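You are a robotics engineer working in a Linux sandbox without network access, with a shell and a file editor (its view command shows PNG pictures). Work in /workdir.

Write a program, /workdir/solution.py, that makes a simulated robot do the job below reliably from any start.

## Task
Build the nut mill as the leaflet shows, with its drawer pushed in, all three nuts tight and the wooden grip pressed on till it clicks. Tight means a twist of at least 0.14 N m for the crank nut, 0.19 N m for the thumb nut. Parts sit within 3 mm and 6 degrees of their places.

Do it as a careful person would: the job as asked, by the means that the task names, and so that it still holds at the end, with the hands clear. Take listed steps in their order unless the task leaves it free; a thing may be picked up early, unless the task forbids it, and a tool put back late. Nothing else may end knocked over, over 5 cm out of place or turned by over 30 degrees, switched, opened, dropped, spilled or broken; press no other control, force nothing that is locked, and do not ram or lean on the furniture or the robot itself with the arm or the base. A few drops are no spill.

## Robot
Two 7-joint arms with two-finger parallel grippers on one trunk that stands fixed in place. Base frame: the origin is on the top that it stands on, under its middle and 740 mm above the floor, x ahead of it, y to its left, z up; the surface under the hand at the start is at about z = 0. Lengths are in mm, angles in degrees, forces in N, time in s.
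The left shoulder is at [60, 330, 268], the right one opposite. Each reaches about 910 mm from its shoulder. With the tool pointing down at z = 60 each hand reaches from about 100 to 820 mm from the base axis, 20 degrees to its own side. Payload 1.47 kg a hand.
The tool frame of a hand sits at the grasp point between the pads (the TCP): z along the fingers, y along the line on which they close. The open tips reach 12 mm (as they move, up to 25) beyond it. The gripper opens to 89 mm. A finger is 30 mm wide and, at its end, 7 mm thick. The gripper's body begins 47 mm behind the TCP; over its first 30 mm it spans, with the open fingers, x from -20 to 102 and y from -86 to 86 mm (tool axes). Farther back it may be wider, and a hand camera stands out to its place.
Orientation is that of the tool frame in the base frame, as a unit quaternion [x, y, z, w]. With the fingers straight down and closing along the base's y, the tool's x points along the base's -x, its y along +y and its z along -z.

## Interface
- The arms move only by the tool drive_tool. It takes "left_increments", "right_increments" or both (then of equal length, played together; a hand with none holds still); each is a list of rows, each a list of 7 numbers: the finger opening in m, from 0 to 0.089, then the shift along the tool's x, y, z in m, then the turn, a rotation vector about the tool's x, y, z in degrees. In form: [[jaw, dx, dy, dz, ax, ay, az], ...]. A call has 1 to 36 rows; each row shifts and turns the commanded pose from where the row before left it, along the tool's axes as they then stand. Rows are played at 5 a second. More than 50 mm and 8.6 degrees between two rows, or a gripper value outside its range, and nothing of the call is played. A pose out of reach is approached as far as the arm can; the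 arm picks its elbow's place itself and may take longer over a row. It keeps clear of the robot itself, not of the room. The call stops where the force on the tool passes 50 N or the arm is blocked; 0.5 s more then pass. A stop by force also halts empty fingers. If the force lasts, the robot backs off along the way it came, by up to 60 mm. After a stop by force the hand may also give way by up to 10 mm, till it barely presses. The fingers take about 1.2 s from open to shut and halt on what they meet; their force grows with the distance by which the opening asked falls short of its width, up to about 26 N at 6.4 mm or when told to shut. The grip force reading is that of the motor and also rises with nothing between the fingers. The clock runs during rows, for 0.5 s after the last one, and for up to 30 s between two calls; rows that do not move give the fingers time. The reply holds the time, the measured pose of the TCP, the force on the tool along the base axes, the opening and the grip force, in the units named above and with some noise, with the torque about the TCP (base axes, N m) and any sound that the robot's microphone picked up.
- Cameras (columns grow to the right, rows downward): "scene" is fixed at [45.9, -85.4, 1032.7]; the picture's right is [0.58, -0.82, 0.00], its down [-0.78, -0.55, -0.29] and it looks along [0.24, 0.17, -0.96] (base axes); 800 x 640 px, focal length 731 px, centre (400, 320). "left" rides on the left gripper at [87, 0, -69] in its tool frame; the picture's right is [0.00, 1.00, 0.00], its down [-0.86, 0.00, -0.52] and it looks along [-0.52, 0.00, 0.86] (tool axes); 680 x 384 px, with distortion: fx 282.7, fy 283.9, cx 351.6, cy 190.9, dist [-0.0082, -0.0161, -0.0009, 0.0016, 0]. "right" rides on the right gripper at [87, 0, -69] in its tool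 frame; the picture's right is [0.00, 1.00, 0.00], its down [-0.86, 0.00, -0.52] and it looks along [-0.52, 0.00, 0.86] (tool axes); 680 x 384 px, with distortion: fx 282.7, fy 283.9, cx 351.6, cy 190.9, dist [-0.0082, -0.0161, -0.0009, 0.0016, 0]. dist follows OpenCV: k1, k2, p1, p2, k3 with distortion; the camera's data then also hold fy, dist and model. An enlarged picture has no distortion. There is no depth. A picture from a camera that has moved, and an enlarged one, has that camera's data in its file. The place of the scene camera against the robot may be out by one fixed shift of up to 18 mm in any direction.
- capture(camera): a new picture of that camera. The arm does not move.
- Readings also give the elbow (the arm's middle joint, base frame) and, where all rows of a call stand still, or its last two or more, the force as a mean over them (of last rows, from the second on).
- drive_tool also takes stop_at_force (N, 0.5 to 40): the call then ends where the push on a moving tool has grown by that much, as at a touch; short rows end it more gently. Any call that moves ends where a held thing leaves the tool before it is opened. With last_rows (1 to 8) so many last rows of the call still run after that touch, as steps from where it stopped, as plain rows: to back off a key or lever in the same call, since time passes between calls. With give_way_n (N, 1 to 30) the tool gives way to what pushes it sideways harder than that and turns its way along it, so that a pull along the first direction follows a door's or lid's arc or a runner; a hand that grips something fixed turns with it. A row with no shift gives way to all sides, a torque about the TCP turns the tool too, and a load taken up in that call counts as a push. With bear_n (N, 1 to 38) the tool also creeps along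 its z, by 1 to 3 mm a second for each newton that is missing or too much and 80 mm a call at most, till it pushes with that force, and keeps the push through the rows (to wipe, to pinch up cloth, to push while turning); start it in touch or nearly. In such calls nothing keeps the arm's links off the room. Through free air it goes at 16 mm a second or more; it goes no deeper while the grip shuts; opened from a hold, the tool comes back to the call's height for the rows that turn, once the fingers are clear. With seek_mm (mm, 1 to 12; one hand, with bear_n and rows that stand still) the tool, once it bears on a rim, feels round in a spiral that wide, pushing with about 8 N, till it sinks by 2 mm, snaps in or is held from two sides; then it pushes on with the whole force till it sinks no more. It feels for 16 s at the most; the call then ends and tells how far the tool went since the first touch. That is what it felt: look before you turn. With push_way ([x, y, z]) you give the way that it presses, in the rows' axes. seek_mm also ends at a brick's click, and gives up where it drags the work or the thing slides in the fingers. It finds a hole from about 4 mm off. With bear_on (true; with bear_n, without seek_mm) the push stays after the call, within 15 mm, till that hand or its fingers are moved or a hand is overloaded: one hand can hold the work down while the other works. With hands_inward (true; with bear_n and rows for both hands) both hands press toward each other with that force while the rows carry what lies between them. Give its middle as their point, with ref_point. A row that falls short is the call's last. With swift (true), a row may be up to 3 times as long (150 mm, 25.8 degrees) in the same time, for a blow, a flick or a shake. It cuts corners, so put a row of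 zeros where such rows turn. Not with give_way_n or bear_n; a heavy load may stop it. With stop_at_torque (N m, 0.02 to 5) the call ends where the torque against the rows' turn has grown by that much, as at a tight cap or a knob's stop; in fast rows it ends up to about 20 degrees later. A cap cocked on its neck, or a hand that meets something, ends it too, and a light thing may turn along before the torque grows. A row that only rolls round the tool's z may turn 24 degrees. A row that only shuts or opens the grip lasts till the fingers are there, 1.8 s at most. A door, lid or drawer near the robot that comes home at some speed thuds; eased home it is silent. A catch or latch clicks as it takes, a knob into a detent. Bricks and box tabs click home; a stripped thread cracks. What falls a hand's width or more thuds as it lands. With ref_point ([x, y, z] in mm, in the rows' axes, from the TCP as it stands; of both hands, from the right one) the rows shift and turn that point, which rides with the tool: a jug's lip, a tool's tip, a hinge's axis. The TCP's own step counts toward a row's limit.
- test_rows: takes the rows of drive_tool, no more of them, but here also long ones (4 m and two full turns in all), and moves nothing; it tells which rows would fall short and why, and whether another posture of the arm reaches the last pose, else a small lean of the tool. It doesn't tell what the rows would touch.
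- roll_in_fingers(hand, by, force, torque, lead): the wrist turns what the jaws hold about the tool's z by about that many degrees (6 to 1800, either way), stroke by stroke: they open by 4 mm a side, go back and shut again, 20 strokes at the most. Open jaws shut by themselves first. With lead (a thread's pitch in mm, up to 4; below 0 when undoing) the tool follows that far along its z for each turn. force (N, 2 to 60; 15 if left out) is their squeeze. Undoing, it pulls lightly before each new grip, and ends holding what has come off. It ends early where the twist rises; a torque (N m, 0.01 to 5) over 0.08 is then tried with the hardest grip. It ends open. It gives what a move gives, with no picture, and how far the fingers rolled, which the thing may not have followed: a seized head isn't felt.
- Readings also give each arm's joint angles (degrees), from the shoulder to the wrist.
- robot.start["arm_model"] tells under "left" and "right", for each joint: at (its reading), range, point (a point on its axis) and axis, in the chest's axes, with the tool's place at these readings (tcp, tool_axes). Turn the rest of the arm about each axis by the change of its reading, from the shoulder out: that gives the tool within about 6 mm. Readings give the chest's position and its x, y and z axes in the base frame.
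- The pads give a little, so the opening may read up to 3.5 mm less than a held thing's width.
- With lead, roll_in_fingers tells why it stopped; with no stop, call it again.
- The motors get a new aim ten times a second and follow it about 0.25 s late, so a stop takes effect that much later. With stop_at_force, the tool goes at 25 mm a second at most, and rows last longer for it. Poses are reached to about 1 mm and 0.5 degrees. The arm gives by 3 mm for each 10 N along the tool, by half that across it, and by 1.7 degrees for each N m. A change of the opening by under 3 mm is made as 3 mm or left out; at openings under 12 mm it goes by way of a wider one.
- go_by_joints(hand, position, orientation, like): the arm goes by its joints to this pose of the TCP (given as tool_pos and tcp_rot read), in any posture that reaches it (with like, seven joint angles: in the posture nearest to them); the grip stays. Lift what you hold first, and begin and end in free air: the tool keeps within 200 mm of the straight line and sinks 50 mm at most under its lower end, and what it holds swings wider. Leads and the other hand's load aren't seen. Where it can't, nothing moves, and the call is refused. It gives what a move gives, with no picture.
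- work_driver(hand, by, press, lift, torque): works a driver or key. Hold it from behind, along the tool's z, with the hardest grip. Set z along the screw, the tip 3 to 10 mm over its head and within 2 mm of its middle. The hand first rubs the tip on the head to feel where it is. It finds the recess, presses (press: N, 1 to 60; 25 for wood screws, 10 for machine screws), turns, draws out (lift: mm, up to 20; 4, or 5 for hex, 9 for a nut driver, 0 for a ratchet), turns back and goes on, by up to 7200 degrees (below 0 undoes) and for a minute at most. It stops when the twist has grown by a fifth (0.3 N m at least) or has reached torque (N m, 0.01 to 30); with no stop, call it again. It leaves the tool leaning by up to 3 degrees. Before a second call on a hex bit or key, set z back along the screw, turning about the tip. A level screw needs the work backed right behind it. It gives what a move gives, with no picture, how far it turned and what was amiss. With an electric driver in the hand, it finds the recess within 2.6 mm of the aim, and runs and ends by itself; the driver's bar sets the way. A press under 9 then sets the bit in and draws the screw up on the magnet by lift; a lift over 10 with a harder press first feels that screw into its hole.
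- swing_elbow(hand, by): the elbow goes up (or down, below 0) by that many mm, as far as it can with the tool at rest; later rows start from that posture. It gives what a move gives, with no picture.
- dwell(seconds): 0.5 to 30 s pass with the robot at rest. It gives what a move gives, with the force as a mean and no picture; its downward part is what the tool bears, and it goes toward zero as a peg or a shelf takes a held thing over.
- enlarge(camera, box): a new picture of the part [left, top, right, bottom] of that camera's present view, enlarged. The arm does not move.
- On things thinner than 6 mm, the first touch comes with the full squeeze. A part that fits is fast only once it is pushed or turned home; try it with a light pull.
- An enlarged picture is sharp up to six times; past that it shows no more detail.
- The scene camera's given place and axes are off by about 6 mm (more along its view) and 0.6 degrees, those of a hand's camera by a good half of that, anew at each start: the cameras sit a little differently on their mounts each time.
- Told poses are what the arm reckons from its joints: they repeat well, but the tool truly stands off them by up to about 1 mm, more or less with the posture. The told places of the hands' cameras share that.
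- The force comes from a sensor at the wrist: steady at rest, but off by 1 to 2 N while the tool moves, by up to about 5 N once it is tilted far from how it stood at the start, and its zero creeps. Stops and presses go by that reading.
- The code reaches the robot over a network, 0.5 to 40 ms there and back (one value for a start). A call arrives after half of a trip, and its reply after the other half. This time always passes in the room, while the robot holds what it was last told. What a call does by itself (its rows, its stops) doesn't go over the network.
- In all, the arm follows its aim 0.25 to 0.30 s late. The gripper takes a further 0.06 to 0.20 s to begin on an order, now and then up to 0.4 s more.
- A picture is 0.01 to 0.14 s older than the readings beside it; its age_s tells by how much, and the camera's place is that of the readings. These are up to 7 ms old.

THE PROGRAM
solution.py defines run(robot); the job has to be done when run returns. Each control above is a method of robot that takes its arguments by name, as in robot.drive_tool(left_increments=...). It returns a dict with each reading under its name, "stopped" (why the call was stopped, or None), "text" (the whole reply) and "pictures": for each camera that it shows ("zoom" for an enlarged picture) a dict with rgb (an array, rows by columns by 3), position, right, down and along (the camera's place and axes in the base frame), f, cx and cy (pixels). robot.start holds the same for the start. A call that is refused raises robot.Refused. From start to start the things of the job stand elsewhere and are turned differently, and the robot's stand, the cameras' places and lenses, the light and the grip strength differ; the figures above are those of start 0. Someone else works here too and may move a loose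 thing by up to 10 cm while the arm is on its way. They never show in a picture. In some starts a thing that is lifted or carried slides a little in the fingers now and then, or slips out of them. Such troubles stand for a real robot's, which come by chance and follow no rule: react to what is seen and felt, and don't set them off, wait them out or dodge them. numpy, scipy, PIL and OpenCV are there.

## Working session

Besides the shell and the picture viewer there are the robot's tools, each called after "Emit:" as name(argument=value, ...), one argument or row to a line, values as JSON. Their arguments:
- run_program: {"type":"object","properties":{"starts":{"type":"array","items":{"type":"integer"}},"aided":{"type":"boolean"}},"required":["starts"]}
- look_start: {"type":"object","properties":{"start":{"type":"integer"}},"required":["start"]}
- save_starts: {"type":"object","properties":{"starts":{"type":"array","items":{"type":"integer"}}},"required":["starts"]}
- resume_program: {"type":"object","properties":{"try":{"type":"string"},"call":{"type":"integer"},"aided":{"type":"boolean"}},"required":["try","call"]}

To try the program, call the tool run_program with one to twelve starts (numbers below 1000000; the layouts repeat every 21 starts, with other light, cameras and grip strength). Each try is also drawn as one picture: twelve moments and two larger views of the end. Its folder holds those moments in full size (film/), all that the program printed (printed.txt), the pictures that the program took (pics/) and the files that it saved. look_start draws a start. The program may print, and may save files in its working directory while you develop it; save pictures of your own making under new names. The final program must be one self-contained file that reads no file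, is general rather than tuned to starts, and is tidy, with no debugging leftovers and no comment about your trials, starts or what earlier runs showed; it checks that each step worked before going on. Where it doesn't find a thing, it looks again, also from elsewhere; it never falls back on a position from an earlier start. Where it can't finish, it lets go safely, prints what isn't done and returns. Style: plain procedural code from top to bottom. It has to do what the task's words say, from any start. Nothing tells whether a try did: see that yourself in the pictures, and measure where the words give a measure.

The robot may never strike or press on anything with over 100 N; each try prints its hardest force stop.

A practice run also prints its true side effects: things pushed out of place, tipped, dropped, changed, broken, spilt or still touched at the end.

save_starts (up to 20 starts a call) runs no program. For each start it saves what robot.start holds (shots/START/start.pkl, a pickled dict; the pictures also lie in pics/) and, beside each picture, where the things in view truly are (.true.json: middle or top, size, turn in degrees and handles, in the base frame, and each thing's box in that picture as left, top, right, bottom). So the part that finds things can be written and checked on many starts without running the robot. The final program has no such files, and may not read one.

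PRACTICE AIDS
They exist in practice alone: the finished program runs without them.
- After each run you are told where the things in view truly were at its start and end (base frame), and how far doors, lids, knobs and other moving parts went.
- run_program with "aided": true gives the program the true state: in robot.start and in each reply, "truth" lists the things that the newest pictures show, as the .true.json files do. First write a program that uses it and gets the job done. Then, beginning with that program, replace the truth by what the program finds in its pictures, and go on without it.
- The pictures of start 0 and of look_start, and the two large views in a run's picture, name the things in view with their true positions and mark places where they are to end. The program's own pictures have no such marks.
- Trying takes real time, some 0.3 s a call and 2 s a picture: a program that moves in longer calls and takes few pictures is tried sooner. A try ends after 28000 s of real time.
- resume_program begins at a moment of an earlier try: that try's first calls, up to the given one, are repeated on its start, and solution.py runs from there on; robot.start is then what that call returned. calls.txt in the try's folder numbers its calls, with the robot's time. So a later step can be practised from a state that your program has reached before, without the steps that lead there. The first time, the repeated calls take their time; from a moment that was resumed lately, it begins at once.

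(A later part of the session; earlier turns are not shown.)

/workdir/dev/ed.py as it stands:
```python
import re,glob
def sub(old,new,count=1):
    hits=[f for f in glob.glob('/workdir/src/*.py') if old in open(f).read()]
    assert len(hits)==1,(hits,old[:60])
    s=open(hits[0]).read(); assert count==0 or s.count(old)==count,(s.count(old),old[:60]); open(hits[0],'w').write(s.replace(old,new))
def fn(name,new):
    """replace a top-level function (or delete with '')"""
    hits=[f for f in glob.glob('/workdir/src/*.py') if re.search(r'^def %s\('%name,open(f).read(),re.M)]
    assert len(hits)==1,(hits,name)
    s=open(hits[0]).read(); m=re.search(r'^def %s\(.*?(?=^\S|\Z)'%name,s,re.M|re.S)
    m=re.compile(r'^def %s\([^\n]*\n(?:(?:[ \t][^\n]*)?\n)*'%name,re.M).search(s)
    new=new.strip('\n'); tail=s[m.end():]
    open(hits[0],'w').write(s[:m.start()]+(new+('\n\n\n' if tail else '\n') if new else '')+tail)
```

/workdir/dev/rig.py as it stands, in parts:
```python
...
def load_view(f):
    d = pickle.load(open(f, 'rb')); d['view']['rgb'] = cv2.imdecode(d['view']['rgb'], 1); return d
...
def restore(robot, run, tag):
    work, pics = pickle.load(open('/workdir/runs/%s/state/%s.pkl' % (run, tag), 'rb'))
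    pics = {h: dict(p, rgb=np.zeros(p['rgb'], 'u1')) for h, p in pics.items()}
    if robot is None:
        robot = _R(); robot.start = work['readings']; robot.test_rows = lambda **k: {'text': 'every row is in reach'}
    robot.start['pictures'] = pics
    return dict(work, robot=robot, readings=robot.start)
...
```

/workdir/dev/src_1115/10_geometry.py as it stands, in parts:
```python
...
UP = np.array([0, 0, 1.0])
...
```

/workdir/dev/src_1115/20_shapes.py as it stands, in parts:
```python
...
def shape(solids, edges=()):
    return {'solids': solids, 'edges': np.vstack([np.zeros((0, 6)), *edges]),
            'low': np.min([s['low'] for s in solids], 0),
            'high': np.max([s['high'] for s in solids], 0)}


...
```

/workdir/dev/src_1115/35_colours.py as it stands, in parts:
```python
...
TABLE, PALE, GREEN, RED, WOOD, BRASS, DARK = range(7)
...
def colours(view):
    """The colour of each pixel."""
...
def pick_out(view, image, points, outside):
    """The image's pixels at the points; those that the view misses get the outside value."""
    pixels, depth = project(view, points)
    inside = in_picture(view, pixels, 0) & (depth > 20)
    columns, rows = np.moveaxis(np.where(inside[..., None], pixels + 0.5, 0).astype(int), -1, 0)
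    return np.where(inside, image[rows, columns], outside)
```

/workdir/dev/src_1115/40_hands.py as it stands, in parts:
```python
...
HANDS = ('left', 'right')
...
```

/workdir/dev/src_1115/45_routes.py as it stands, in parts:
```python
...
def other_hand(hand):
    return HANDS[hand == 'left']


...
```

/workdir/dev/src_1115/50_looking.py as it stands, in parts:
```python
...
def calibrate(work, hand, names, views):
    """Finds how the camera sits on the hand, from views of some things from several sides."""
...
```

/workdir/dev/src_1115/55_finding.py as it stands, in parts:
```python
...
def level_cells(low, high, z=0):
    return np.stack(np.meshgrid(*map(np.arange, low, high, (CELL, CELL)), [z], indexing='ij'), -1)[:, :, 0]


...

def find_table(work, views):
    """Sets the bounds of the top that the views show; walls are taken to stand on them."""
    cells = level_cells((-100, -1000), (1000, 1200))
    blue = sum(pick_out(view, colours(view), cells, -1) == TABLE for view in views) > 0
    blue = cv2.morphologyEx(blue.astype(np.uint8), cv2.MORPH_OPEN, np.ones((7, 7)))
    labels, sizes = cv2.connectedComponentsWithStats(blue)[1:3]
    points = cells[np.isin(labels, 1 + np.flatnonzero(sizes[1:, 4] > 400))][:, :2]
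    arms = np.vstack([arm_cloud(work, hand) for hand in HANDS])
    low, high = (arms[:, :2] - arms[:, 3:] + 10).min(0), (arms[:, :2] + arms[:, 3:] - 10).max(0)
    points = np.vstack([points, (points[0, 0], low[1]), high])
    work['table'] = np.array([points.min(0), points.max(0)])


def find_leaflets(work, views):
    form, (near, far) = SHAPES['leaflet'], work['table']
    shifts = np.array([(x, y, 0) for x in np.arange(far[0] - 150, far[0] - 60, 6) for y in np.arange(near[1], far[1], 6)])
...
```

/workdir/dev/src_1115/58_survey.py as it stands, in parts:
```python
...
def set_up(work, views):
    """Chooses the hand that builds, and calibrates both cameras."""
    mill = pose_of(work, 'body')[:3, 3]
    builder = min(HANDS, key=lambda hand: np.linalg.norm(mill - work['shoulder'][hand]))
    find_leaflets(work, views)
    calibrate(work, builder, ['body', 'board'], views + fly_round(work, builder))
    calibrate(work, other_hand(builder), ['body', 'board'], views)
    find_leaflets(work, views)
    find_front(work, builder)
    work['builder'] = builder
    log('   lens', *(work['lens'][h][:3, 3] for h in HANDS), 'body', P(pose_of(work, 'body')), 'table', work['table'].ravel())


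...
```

View /workdir/dev/m.png

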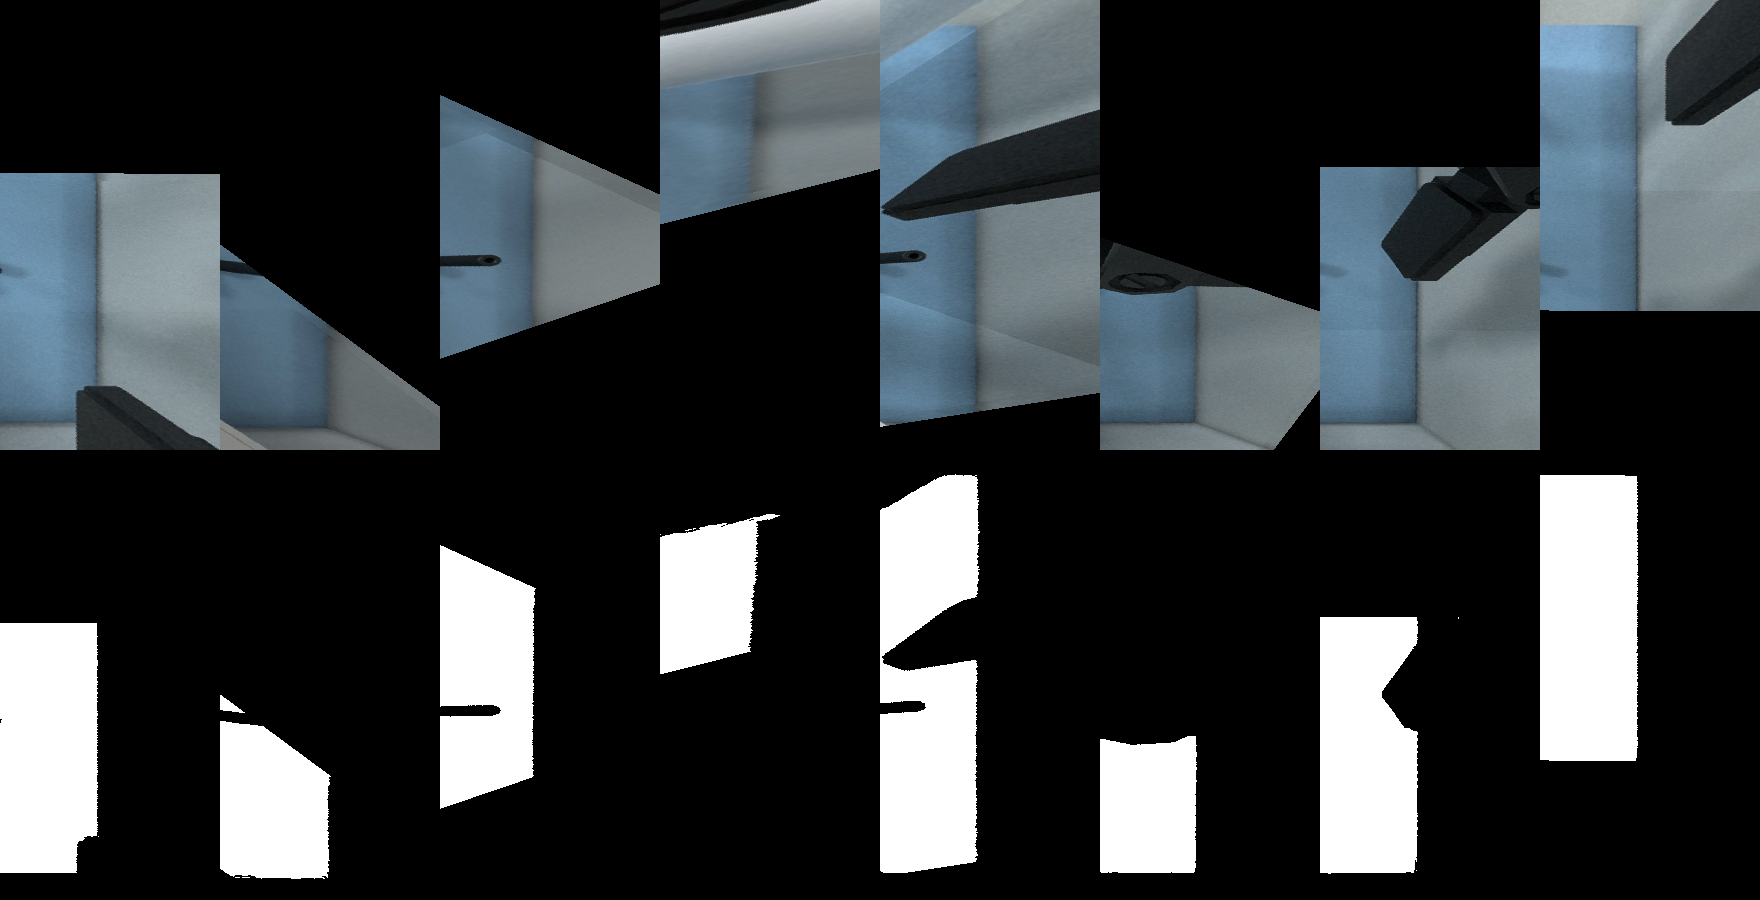

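```bash
cd /workdir; python - <<'E'
import sys; sys.path.insert(0,'/workdir/dev')
from ed import *
fn('find_table','''def find_table(work, views):
    """Sets the bounds of the top that the views show; walls are taken to stand on them."""
    cells = level_cells((-100, -1000), (1000, 1200))
    blue = np.zeros(cells.shape[:2], bool)
    for view in views:
        # A camera's aim is in doubt, so the farther off a cell is, the more of the top has to show behind it.
        doubt = (np.linalg.norm(cells - view['pose'][:3, 3], axis=-1, keepdims=True) - 400).clip(0) / 22
        blue |= pick_out(view, colours(view), cells + doubt * UP, -1) == TABLE
    labels, sizes = cv2.connectedComponentsWithStats(cv2.morphologyEx(np.uint8(blue), cv2.MORPH_OPEN, np.ones((7, 7))))[1:3]
    points = cells[np.isin(labels, 1 + np.flatnonzero(sizes[1:, 4] > 400))][:, :2]
    arms = np.vstack([arm_cloud(work, hand) for hand in HANDS])
    low, high = (arms[:, :2] - arms[:, 3:] + 10).min(0), (arms[:, :2] + arms[:, 3:] - 10).max(0)
    points = np.vstack([points, (points[0, 0], low[1]), high])
    work['table'] = np.array([points.min(0), points.max(0)])
''')
sub("""    calibrate(work, other_hand(builder), ['body', 'board'], views)
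""","""    calibrate(work, other_hand(builder), ['body', 'board'], views)
    find_table(work, views)
""")
E
cat > dev/t25.py <<'E'
exec(open('/workdir/dev/rig.py').read())
def arm_cloud(w,h): return np.array([(0,0,0,20.)])
for run in sys.argv[1:]:
    run=run.split('/')[-1]; st=sorted(glob.glob('/workdir/runs/%s/state/*.pkl'%run))
    if not st: continue
    w=restore(None,run,os.path.basename(st[0])[:-4]); old=w['table'].ravel()
    V=[load_view(f)['view'] for f in sorted(glob.glob('/workdir/runs/%s/views/*w.pkl'%run))[:14] if int(f[-9:-5])<95]
    out=[]
    for vs in (V[:2],V,None):
        if vs is None: vs=[dict(v,pose=v['stand']@w['lens'][v['hand']]) for v in V]
        find_table(w,vs); out.append(w['table'].ravel()[1:].astype(int))
    print(int(run.split('start')[1])%21,run,old[1:],*out,flush=True)
E
(python dev/t25.py runs/044* runs/040* > /tmp/a.txt & python dev/t25.py runs/043* runs/042* > /tmp/b.txt; wait); sort -n /tmp/a.txt /tmp/b.txt
```

```text
0 040_start42 [-1000.   750.   520.] [-745  735  505] [-1000   745   515] [-1000   740   515]
0 044_start84 [-1000.   750.   515.] [-795  730  510] [-1000   740   510] [-1000   745   515]
1 042_start43 [-1000.   755.   545.] [-820  745  495] [-1000   750   520] [-1000   740   515]
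1 043_start64 [-1000.   750.   530.] [-950  740  500] [-1000   745   510] [-1000   740   515]
2 040_start44 [-710.  760.  925.] [-480  735  910] [-700  745  910] [-705  740  910]
2 044_start86 [-745.  750.  915.] [-625  735  915] [-710  745  915] [-710  740  915]
3 040_start45 [-1000.   750.   530.] [-640  740  520] [-1000   740   520] [-1000   740   515]
3 044_start87 [-1000.   760.   565.] [-700  740  515] [-1000   750   515] [-1000   745   515]
4 042_start46 [-740.  755.  960.] [-630  740  920] [-705  740  920] [-710  740  915]
4 043_start67 [-720.  750.  910.] [-660  725  905] [-710  745  905] [-705  740  915]
5 042_start47 [-715.  755.  920.] [-660  730  920] [-710  745  920] [-710  740  915]
5 043_start68 [-715.  750.  925.] [-640  735  910] [-710  745  910] [-710  740  910]
6 042_start48 [-805.  745.  815.] [-585  725  815] [-805  740  815] [-805  740  815]
6 043_start69 [-830.  750.  825.] [-575  730  810] [-785  740  815] [-790  740  815]
7 042_start49 [-760.  695.  870.] [-550  690  860] [-740  695  860] [-745  695  860]
7 043_start70 [-765.  695.  870.] [-565  685  860] [-740  690  860] [-750  695  860]
8 042_start50 [-1000.   750.   520.] [-795  730  510] [-1000   745   515] [-1000   745   515]
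8 043_start71 [-1000.   750.   515.] [-800  740  515] [-1000   745   515] [-1000   745   515]
9 040_start51 [-1000.   750.   635.] [-760  740  610] [-1000   740   610] [-995  740  615]
9 044_start93 [-1000.   750.   625.] [-680  735  620] [-1000   745   620] [-995  745  615]
10 040_start52 [-905.  745.  725.] [-625  735  705] [-900  745  720] [-900  740  715]
10 044_start94 [-915.  755.  720.] [-640  735  710] [-905  745  720] [-905  740  715]
11 040_start53 [-1000.   750.   525.] [-775  730  510] [-1000   740   515] [-1000   740   515]
11 044_start95 [-1000.   760.   540.] [-810  735  515] [-1000   745   515] [-1000   740   515]
12 042_start54 [-715.  755.  920.] [-675  740  910] [-710  745  910] [-710  740  915]
12 043_start75 [-725.  755.  970.] [-640  745  910] [-705  745  910] [-710  740  915]
13 042_start55 [-1000.   745.   515.] [-750  730  505] [-1000   745   510] [-1000   745   515]
13 043_start76 [-1000.   750.   515.] [-755  725  510] [-1000   745   515] [-1000   740   515]
14 044_start98 [-665.  700.  975.] [-630  695  960] [-660  695  960] [-660  690  960]
15 040_start57 [-710.  750.  935.] [-660  735  905] [-710  740  915] [-710  740  910]
15 044_start99 [-725.  750.  930.] [-665  740  915] [-715  745  915] [-710  740  915]
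16 040_start58 [-905.  750.  720.] [-885  735  715] [-900  740  715] [-900  740  715]
16 044_start100 [-910.  745.  710.] [-880  740  705] [-905  740  710] [-905  740  715]
17 044_start101 [-1000.   750.   530.] [-830  745  510] [-1000   745   510] [-1000   745   515]
```

```bash
cd /workdir; grep -v '^ *File\|~~\|\^\^\|CHECKPOINT\|still there\|slid?\|rolled\|peek\|no route\|seated\|   held' runs/044_start98/log.txt | sed -n 8,140p | cut -c1-150
```

```text
   front 1 4.751804
   lens [   3.5  -38.6 -106. ] [   1.5  -39.7 -102.3] body [275.4 472.7  -0. ] y-171.6 t0.0 table [-100. -665.  700.  975.]
   found bush [281.9 659.5  -0. ] y0.0 t0.0 0.52
   found crank [325.   85.7   2.5] y81.5 t3.5 0.52
   found drawer [174.7 698.2  -0. ] y88.2 t0.0 0.51
   found spacer 1 [287.3 576.8  -0. ] y-0.0 t0.0 0.50
   found grip [ 92.4 442.3   9.5] y-148.5 t82.0 0.46
   found ring [219.1 835.7  -0. ] y-0.0 t0.0 0.43
   found collar [258.8 278.4   0. ] y-0.0 t0.0 0.42
   found crank nut [170.5 161.6   0. ] y0.0 t0.0 0.41
   found thumb nut 1 [123.9 483.9  -0. ] y0.0 t0.0 0.41
   found thumb nut 2 [282.9 192.9   0. ] y-0.0 t0.0 0.40
   found spacer 2 [375.4 763.1  -0. ] y0.0 t0.0 0.33
   found hopper [374.3 682.5   0. ] y-0.0 t0.0 0.33
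STEP fit_drawer 97 MB 270
   plan [0, 2] to [355.6 465.7   0. ] y175.4 t0.0 blockers ['hopper']
   measure hopper [374.5 682.8   0. ] y-0.0 t0.0 moved [0.2 0.4 0. ] 0.0 score ['0.52']
#104 gripped hopper t123 [374.6 682.8  51.6] h45 F [0.6, -0.2, -0.1] op 84.7 cpu74
#124 set down hopper short -0.0 [560. 245.   0.] y-65.0 t0.0 t149 [559.5 245.   51.3] h-21 F [0.4, -0.1, 0.5] op 84.7 cpu78
   plan [0, 2] to [355.6 465.7   0. ] y175.4 t0.0 blockers []
   measure body [275.5 472.3   0. ] y-171.5 t0.0 moved [ 0.1 -0.5  0. ] 0.0 score ['0.62']
#137 dragged 6.6 t171 [370.9 486.5 104. ] h99 F [-15.5, -2.6, 7.6] op 7.7 cpu80
   measure body [312.9 480.9   0. ] y-174.1 t0.0 moved [-0.7  3.   0. ] -2.6 score ['0.62']
   plan [2] to [347.9 465.7   0. ] y172.8 t0.0 blockers []
   measure body [312.8 480.5   0. ] y-173.9 t0.0 moved [-0.1 -0.4 -0. ] 0.2 score ['0.61']
#147 dragged 5.7 t188 [400.8 461.6 103.5] h51 F [-8.9, 7.6, 1.4] op 7.7 cpu82
   measure body [342.2 467.8   0. ] y173.7 t0.0 moved [-1.2  0.2 -0. ] -0.8 score ['0.65']
   plan [] to [342.2 467.8   0. ] y173.7 t0.0 blockers []
   measure drawer [173.9 698.4  -0. ] y88.3 t0.0 moved [-0.8  0.2 -0. ] 0.2 score ['0.47', '0.31']
#165 gripped drawer t211 [192.4 697.6  36.6] h-2 F [0.6, 0.1, 0.3] op 54.9 cpu83
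   measure body [342.2 467.9   0. ] y173.5 t0.0 moved [-0.   0.1  0. ] -0.1 score ['0.54']
#185 set down drawer short 0.3 [180. 600.   0.] y175.0 t0.0 t235 [181.9 619.2  37. ] h85 F [0.3, -0.4, 0.8] op 54.9 cpu89
   measure drawer [179.8 600.   -0. ] y174.9 t0.0 moved [-0.2 -0.  -0. ] -0.1 score ['0.41', '0.26']
#199 gripped drawer t250 [181.3 618.8  36.5] h85 F [0.4, -0.1, 0.5] op 54.9 cpu89
   measure body [342.5 467.9   0. ] y173.6 t0.0 moved [ 0.3 -0.   0. ] 0.0 score ['0.55']
#217 drawer short 0.1 t274 [350.  545.4  48.2] h83 F [0.7, 0.2, -0.2] op 54.9 cpu92
#226 pushed [  0.4 -87.7  46.3] y-90.2 t179.4 t290 [351.9 555.1  46.3] h83 F [-0.1, 4.1, 0.0] op 0.0 cpu93
   measure body [342.1 467.9   0. ] y173.7 t0.0 moved [-0.4 -0.   0. ] 0.2 score ['0.56']
   measure drawer [344.3 487.5  10. ] y173.7 t0.0 moved [ 0.1  0.2 -0. ] -0.0 score ['0.43']
   drawer at [ -0.  -19.8  10. ] y-0.0 t0.0
STEP ring 231 MB 270
   measure ring [218.9 836.1  -0. ] y-0.0 t0.0 moved [-0.2  0.4 -0. ] 0.0 score ['0.70']
#241 gripped ring t308 [219.1 836.7  33.9] h75 F [0.7, 0.1, 0.0] op 47.6 cpu94
   measure body [342.4 468.    0. ] y173.7 t0.0 moved [0.3 0.1 0. ] -0.0 score ['0.58']
#258 down ring short -0.5 t326 [342.9 467.8  97.6] h39 F [-0.7, -0.3, 2.7] op 47.6 cpu97
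STEP shaft 261 MB 270
   measure shaft [440.3 285.   11. ] y-92.4 t0.0 moved [ 0.4  0.1 -0. ] -2.5 score ['0.62']
#278 gripped shaft t351 [440.5 285.9 107.4] h-2 F [0.4, -0.5, -0.2] op 10.1 cpu98
   measure body [342.2 468.    0. ] y173.8 t0.0 moved [-0.2  0.1  0. ] 0.1 score ['0.50']
#293 down shaft short -0.3 t367 [342.4 467.4 153.3] h24 F [0.1, -0.5, 2.6] op 10.1 cpu100
STEP hopper 296 MB 270
   measure hopper [559.  245.2   0. ] y-65.0 t0.0 moved [-1.   0.2  0. ] 0.0 score ['0.64']
#310 gripped hopper t387 [560.9 245.   58.4] h-5 F [0.2, -0.2, 3.0] op 83.6 cpu102
   refused left [561.8 244.9 255.1] y-5.0 t144.7 [ 13.  -12.4  -3.4 140.7 -10.9  16.8  13.8] it found no way there; nothing moved
   aim ring [343.  468.3  63.9] y-36.2 t0.0 moved [0.8 0.3 0. ] 0.0 0.70
#328 down hopper short -0.0 t412 [343.4 467.6 128.1] h-21 F [-0.2, -0.3, 0.7] op 83.6 cpu105
STEP spacer 1 331 MB 270
   measure spacer 1 [287.3 576.7  -0. ] y-0.0 t0.0 moved [ 0.  -0.1 -0. ] 0.0 score ['0.68']
#350 gripped spacer 1 t436 [286.7 576.5  70.7] h75 F [0.1, -0.2, -0.3] op 19.6 cpu105
   aim post [400.2 461.7   0. ] y173.8 t0.0 moved [ 0.3 -0.1  0. ] 0.0 0.67
#365 down spacer 1 short -2.5 t452 [400.2 461.4 147.1] h-7 F [0.3, -0.2, 0.0] op 19.6 cpu107
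STEP spacer 2 368 MB 270
   measure spacer 2 [375.  765.1  -0. ] y0.0 t0.0 moved [-0.4  2.  -0. ] 0.0 score ['0.70']
#378 gripped spacer 2 t466 [375.  765.3  70.7] h60 F [0.7, -0.4, 0.0] op 19.6 cpu108
   aim post [285.  474.5   0. ] y173.8 t0.0 moved [ 0.1  0.3 -0. ] 0.0 0.81
#394 down spacer 2 short -1.8 t483 [285.6 473.2 147.9] h-6 F [0.3, 0.1, -0.3] op 18.9 cpu109
STEP bar 397 MB 270
   measure bar [395.3 284.5  18. ] y-90.0 t0.0 moved [ 0.5 -0.5  0. ] -0.0 score ['0.80']
#415 gripped bar t506 [394.7 285.   44.6] h-90 F [0.5, 0.3, 0.0] op 24.1 cpu110
   measure body [342.4 467.8   0. ] y173.7 t0.0 moved [-0.2 -0.4 -0. ] -0.1 score ['0.25']
#430 down bar short 0.1 t523 [343.1 467.7 150.8] h-7 F [-0.7, -0.6, 1.7] op 24.1 cpu113
STEP thumb nut 1 433 MB 270
   measure thumb nut 1 [124.1 484.2  -0. ] y0.0 t0.0 moved [ 0.2  0.3 -0. ] 0.0 score ['0.76']
#445 gripped thumb nut 1 t540 [125.1 485.7  32.4] h60 F [0.3, -0.5, 0.6] op 25.2 cpu115
#453 set down thumb nut 1 short -0.2 [190. 560.   0.] y25.0 t0.0 t549 [190.2 560.2  31.8] h85 F [0.1, -0.6, 0.6] op 25.2 cpu117
   measure thumb nut 1 [190.2 558.3  -0. ] y25.0 t0.0 moved [ 0.2 -1.7 -0. ] 0.0 score ['0.78']
#461 gripped thumb nut 1 t558 [190.  558.6  29.2] h40 F [0.3, 0.2, 0.3] op 25.9 cpu118
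   aim post [400.  461.4   0. ] y173.7 t0.0 moved [-0.1 -0.   0. ] 0.0 0.96
#473 down thumb nut 1 short -1.6 t570 [400.4 461.3 171.6] h84 F [0.1, -0.1, -0.3] op 25.9 cpu120
   #518 roll_in_fingers: stopped: the twist at the wrist rose to the torque asked for
STEP thumb nut 2 521 MB 270
   measure thumb nut 2 [283.6 192.5  -0. ] y-0.0 t0.0 moved [ 0.7 -0.4 -0. ] 0.0 score ['0.70']
#537 gripped thumb nut 2 t871 [283.5 192.4  28.2] h-45 F [0.8, 0.0, 0.0] op 25.2 cpu121
   aim post [284.8 474.2   0. ] y173.7 t0.0 moved [ 0.1  0.1 -0. ] 0.0 0.81
#553 down thumb nut 2 short -2.4 t887 [285.  474.3 169.8] h114 F [-0.7, 0.2, -1.0] op 25.2 cpu123
   #596 roll_in_fingers: stopped: the twist at the wrist rose to the torque asked for
STEP bush 599 MB 270
   measure bush [281.7 659.9  -0. ] y0.0 t0.0 moved [-0.1  0.4  0. ] 0.0 score ['0.70']
#611 gripped bush t1119 [281.8 660.1  27.1] h60 F [0.7, -0.1, -0.1] op 23.1 cpu125
   aim tip [343.  467.4  57. ] y-66.3 t0.0 moved [ 0.5 -0.5 -0. ] -0.0 0.71
#626 down bush short -0.5 t1134 [343.  467.5 160.6] h-6 F [0.5, 0.3, 2.8] op 22.8 cpu126
STEP collar 629 MB 270
   refused left [258.8 278.4  64.2] y15.0 t180.0 [-17.6 -49.3  47.8 177.7  46.4  50.9  -0.4] it found no way there; nothing moved
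   measure collar [259.1 277.8   0. ] y-0.0 t0.0 moved [ 0.3 -0.6  0. ] 0.0 score ['0.65']
#640 gripped collar t1150 [259.5 277.9  27.7] h-60 F [0.5, -0.2, 0.5] op 26.9 cpu127
   aim tip [342.7 467.4  57. ] y-66.3 t0.0 moved [-0.3 -0.  -0. ] -0.0 0.72
#656 down collar short -0.2 t1166 [343.3 467.4 171.4] h24 F [-0.3, -0.4, 4.1] op 26.9 cpu129
STEP crank 659 MB 270
   measure crank [325.9  84.7   2.4] y81.9 t4.4 moved [ 0.9 -1.  -0. ] 0.3 score ['0.75']
#669 gripped crank t1182 [331.9 140.2  31. ] h-97 F [0.3, -0.3, 0.3] op 19.9 cpu130
#682 set down crank short -0.3 [595.8 126.    0. ] y115.0 t0.0 t1196 [571.5 177.3  30.8] h-65 F [0.7, -0.1, 0.1] op 19.9 cpu132
   measure crank [595.6 126.1  -0.1] y115.0 t0.2 moved [-0.2  0.  -0.1] 0.0 score ['0.77']
#698 gripped crank t1212 [583.3 151.6  26.8] h-65 F [0.6, -0.1, 0.0] op 19.9 cpu133
   aim tip [342.2 467.   57. ] y-70.6 t0.0 moved [-0.5 -0.4  0. ] -4.3 0.53
#714 down crank short 0.6 t1229 [352.7 440.7 187.1] h109 F [-0.4, -0.5, 4.1] op 19.9 cpu134
STEP crank nut 721 MB 270
   crank [342.5 467.2 157.9] y-68.6 t6.1 0.57
   measure crank nut [170.6 160.7   0. ] y0.0 t0.0 moved [ 0.  -0.9 -0. ] 0.0 score ['0.70']
#739 gripped crank nut t1260 [170.6 160.8  28.6] h-120 F [0.3, 0.0, 0.1] op 21.7 cpu137
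   aim tip [343.2 466.2  57. ] y-69.6 t0.0 moved [ 1.  -0.8 -0. ] -0.0 0.56
#752 down crank nut short -1.2 t1272 [343.5 466.4 204.4] h95 F [0.6, 0.8, 2.0] op 21.3 cpu139
#769 fork short -0.1 t1296 [369.7 391.  190.3] h81 F [-1.0, -0.5, -0.4] op 25.5 cpu141
   #824 roll_in_fingers: stopped: the twist at the wrist rose to the torque asked for
STEP grip 841 MB 270
   crank [344.1 465.7 157.9] y-71.6 t0.3 0.58
   measure grip [ 90.  444.1   9.5] y-143.4 t82.0 moved [-2.5  1.7  0. ] 5.0 score ['0.54']
#855 gripped grip t1559 [ 63.7 445.9  32.5] h127 F [0.1, 0.0, 0.0] op 39.2 cpu146
#863 set down grip short 0.5 [200.  542.7  10.5] y37.1 t85.0 t1568 [192.  561.4  39.3] h26 F [0.2, -0.7, 0.7] op 39.9 cpu148
   examined grip [200.  542.7  10.5] y37.1 t85.0 3 [('0.55', '[198.2 542.1   9. ] y64.8 t82.5')]
   measure grip [197.8 542.3   9. ] y64.6 t82.5 moved [-0.4  0.2 -0. ] -0.2 score ['0.77']
#885 gripped grip t1610 [184.2 569.   28.9] h117 F [0.3, -0.1, 0.2] op 25.5 cpu158
   aim pin [344.7 465.  158. ] y-71.6 t0.0 moved [ 0.6 -0.7  0. ] -0.0 0.76
#902 down grip short -2.0 t1628 [376.9 379.1 201.2] h114 F [0.1, -0.1, 0.2] op 25.5 cpu160
STEP press_grip 905 MB 270
   crank [344.6 468.  158. ] y-71.7 t0.1 0.57
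#916 turned -60 t1651 [294.  411.5 214.2] h15 F [-0.4, -0.7, 0.2] op 25.5 cpu163
   crank [343.  466.6 158. ] y-132.0 t0.0 0.47
#936 fork short 0.4 t1682 [285.8 398.3 181.7] h-27 F [-0.2, 0.6, 0.1] op 65.5 cpu166
   #937 drive_tool: heard: snap
#938 pinched t1690 [285.9 398.5 182.5] h-27 F [-0.9, 0.2, 2.3] op 50.0 cpu166
STEP point_crank 950 MB 270
   crank [343.  466.7 158. ] y-131.7 t0.2 0.62
#957 turned -100 t1728 [295.5 526.  214.1] h30 F [-0.6, 0.4, 0.2] op 25.9 cpu171
```

View /workdir/runs/044_start98/film.png

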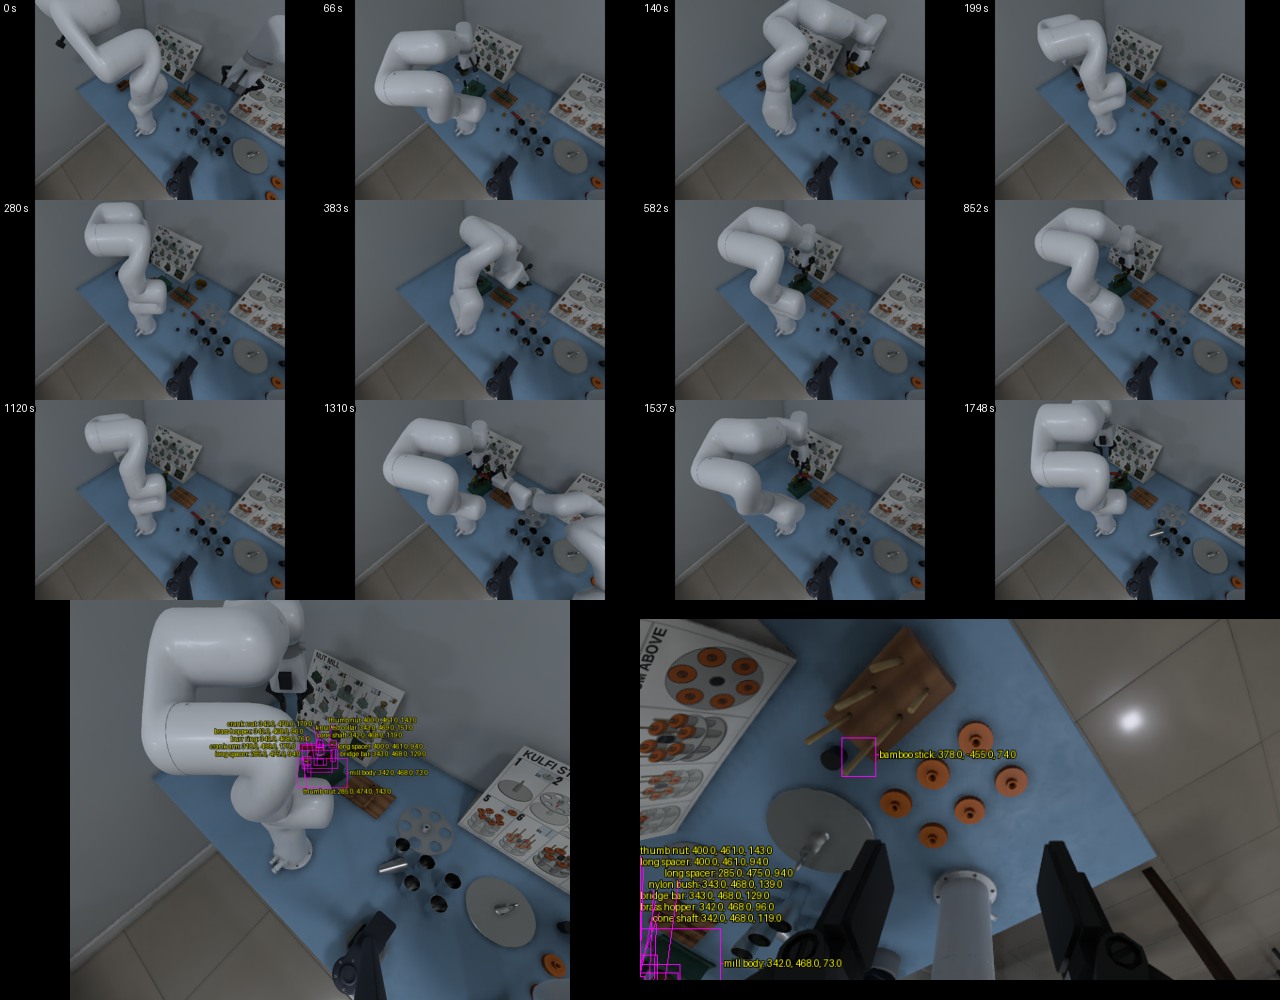

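```bash
cd /workdir; ls runs | tail -15; cat dev/l.sh; wc -l src/*; ls runs/044_start98 runs/044_start98/film
```

```text
043_start70
043_start71
043_start75
043_start76
044_start100
044_start101
044_start84
044_start86
044_start87
044_start93
044_start94
044_start95
044_start98
044_start99
dry
#!/bin/bash
# l.sh RUN 'start pattern' lines [width]
grep -v '^ *File\|~~\|\^\^\|no route\|refused\|CHECKPOINT' /workdir/runs/$1/log.txt | grep -m1 -A$3 "$2" | cut -c1-${4:-170}
    11 src/00_head.py
    67 src/10_geometry.py
   142 src/20_shapes.py
   134 src/25_parts.py
   145 src/30_fitting.py
    57 src/35_colours.py
   111 src/40_hands.py
    61 src/43_things.py
   346 src/45_routes.py
   169 src/50_looking.py
   344 src/55_finding.py
   173 src/58_survey.py
   320 src/60_handling.py
   180 src/70_siting.py
   511 src/80_steps.py
  2771 total
runs/044_start98:
calls.txt
film
film.png
log.txt
pics
printed.txt
solution.py
state
views

runs/044_start98/film:
00_0s.png
01_66s.png
02_140s.png
03_199s.png
04_280s.png
05_383s.png
06_582s.png
07_852s.png
08_1120s.png
09_1310s.png
10_1537s.png
11_1748s.png
```

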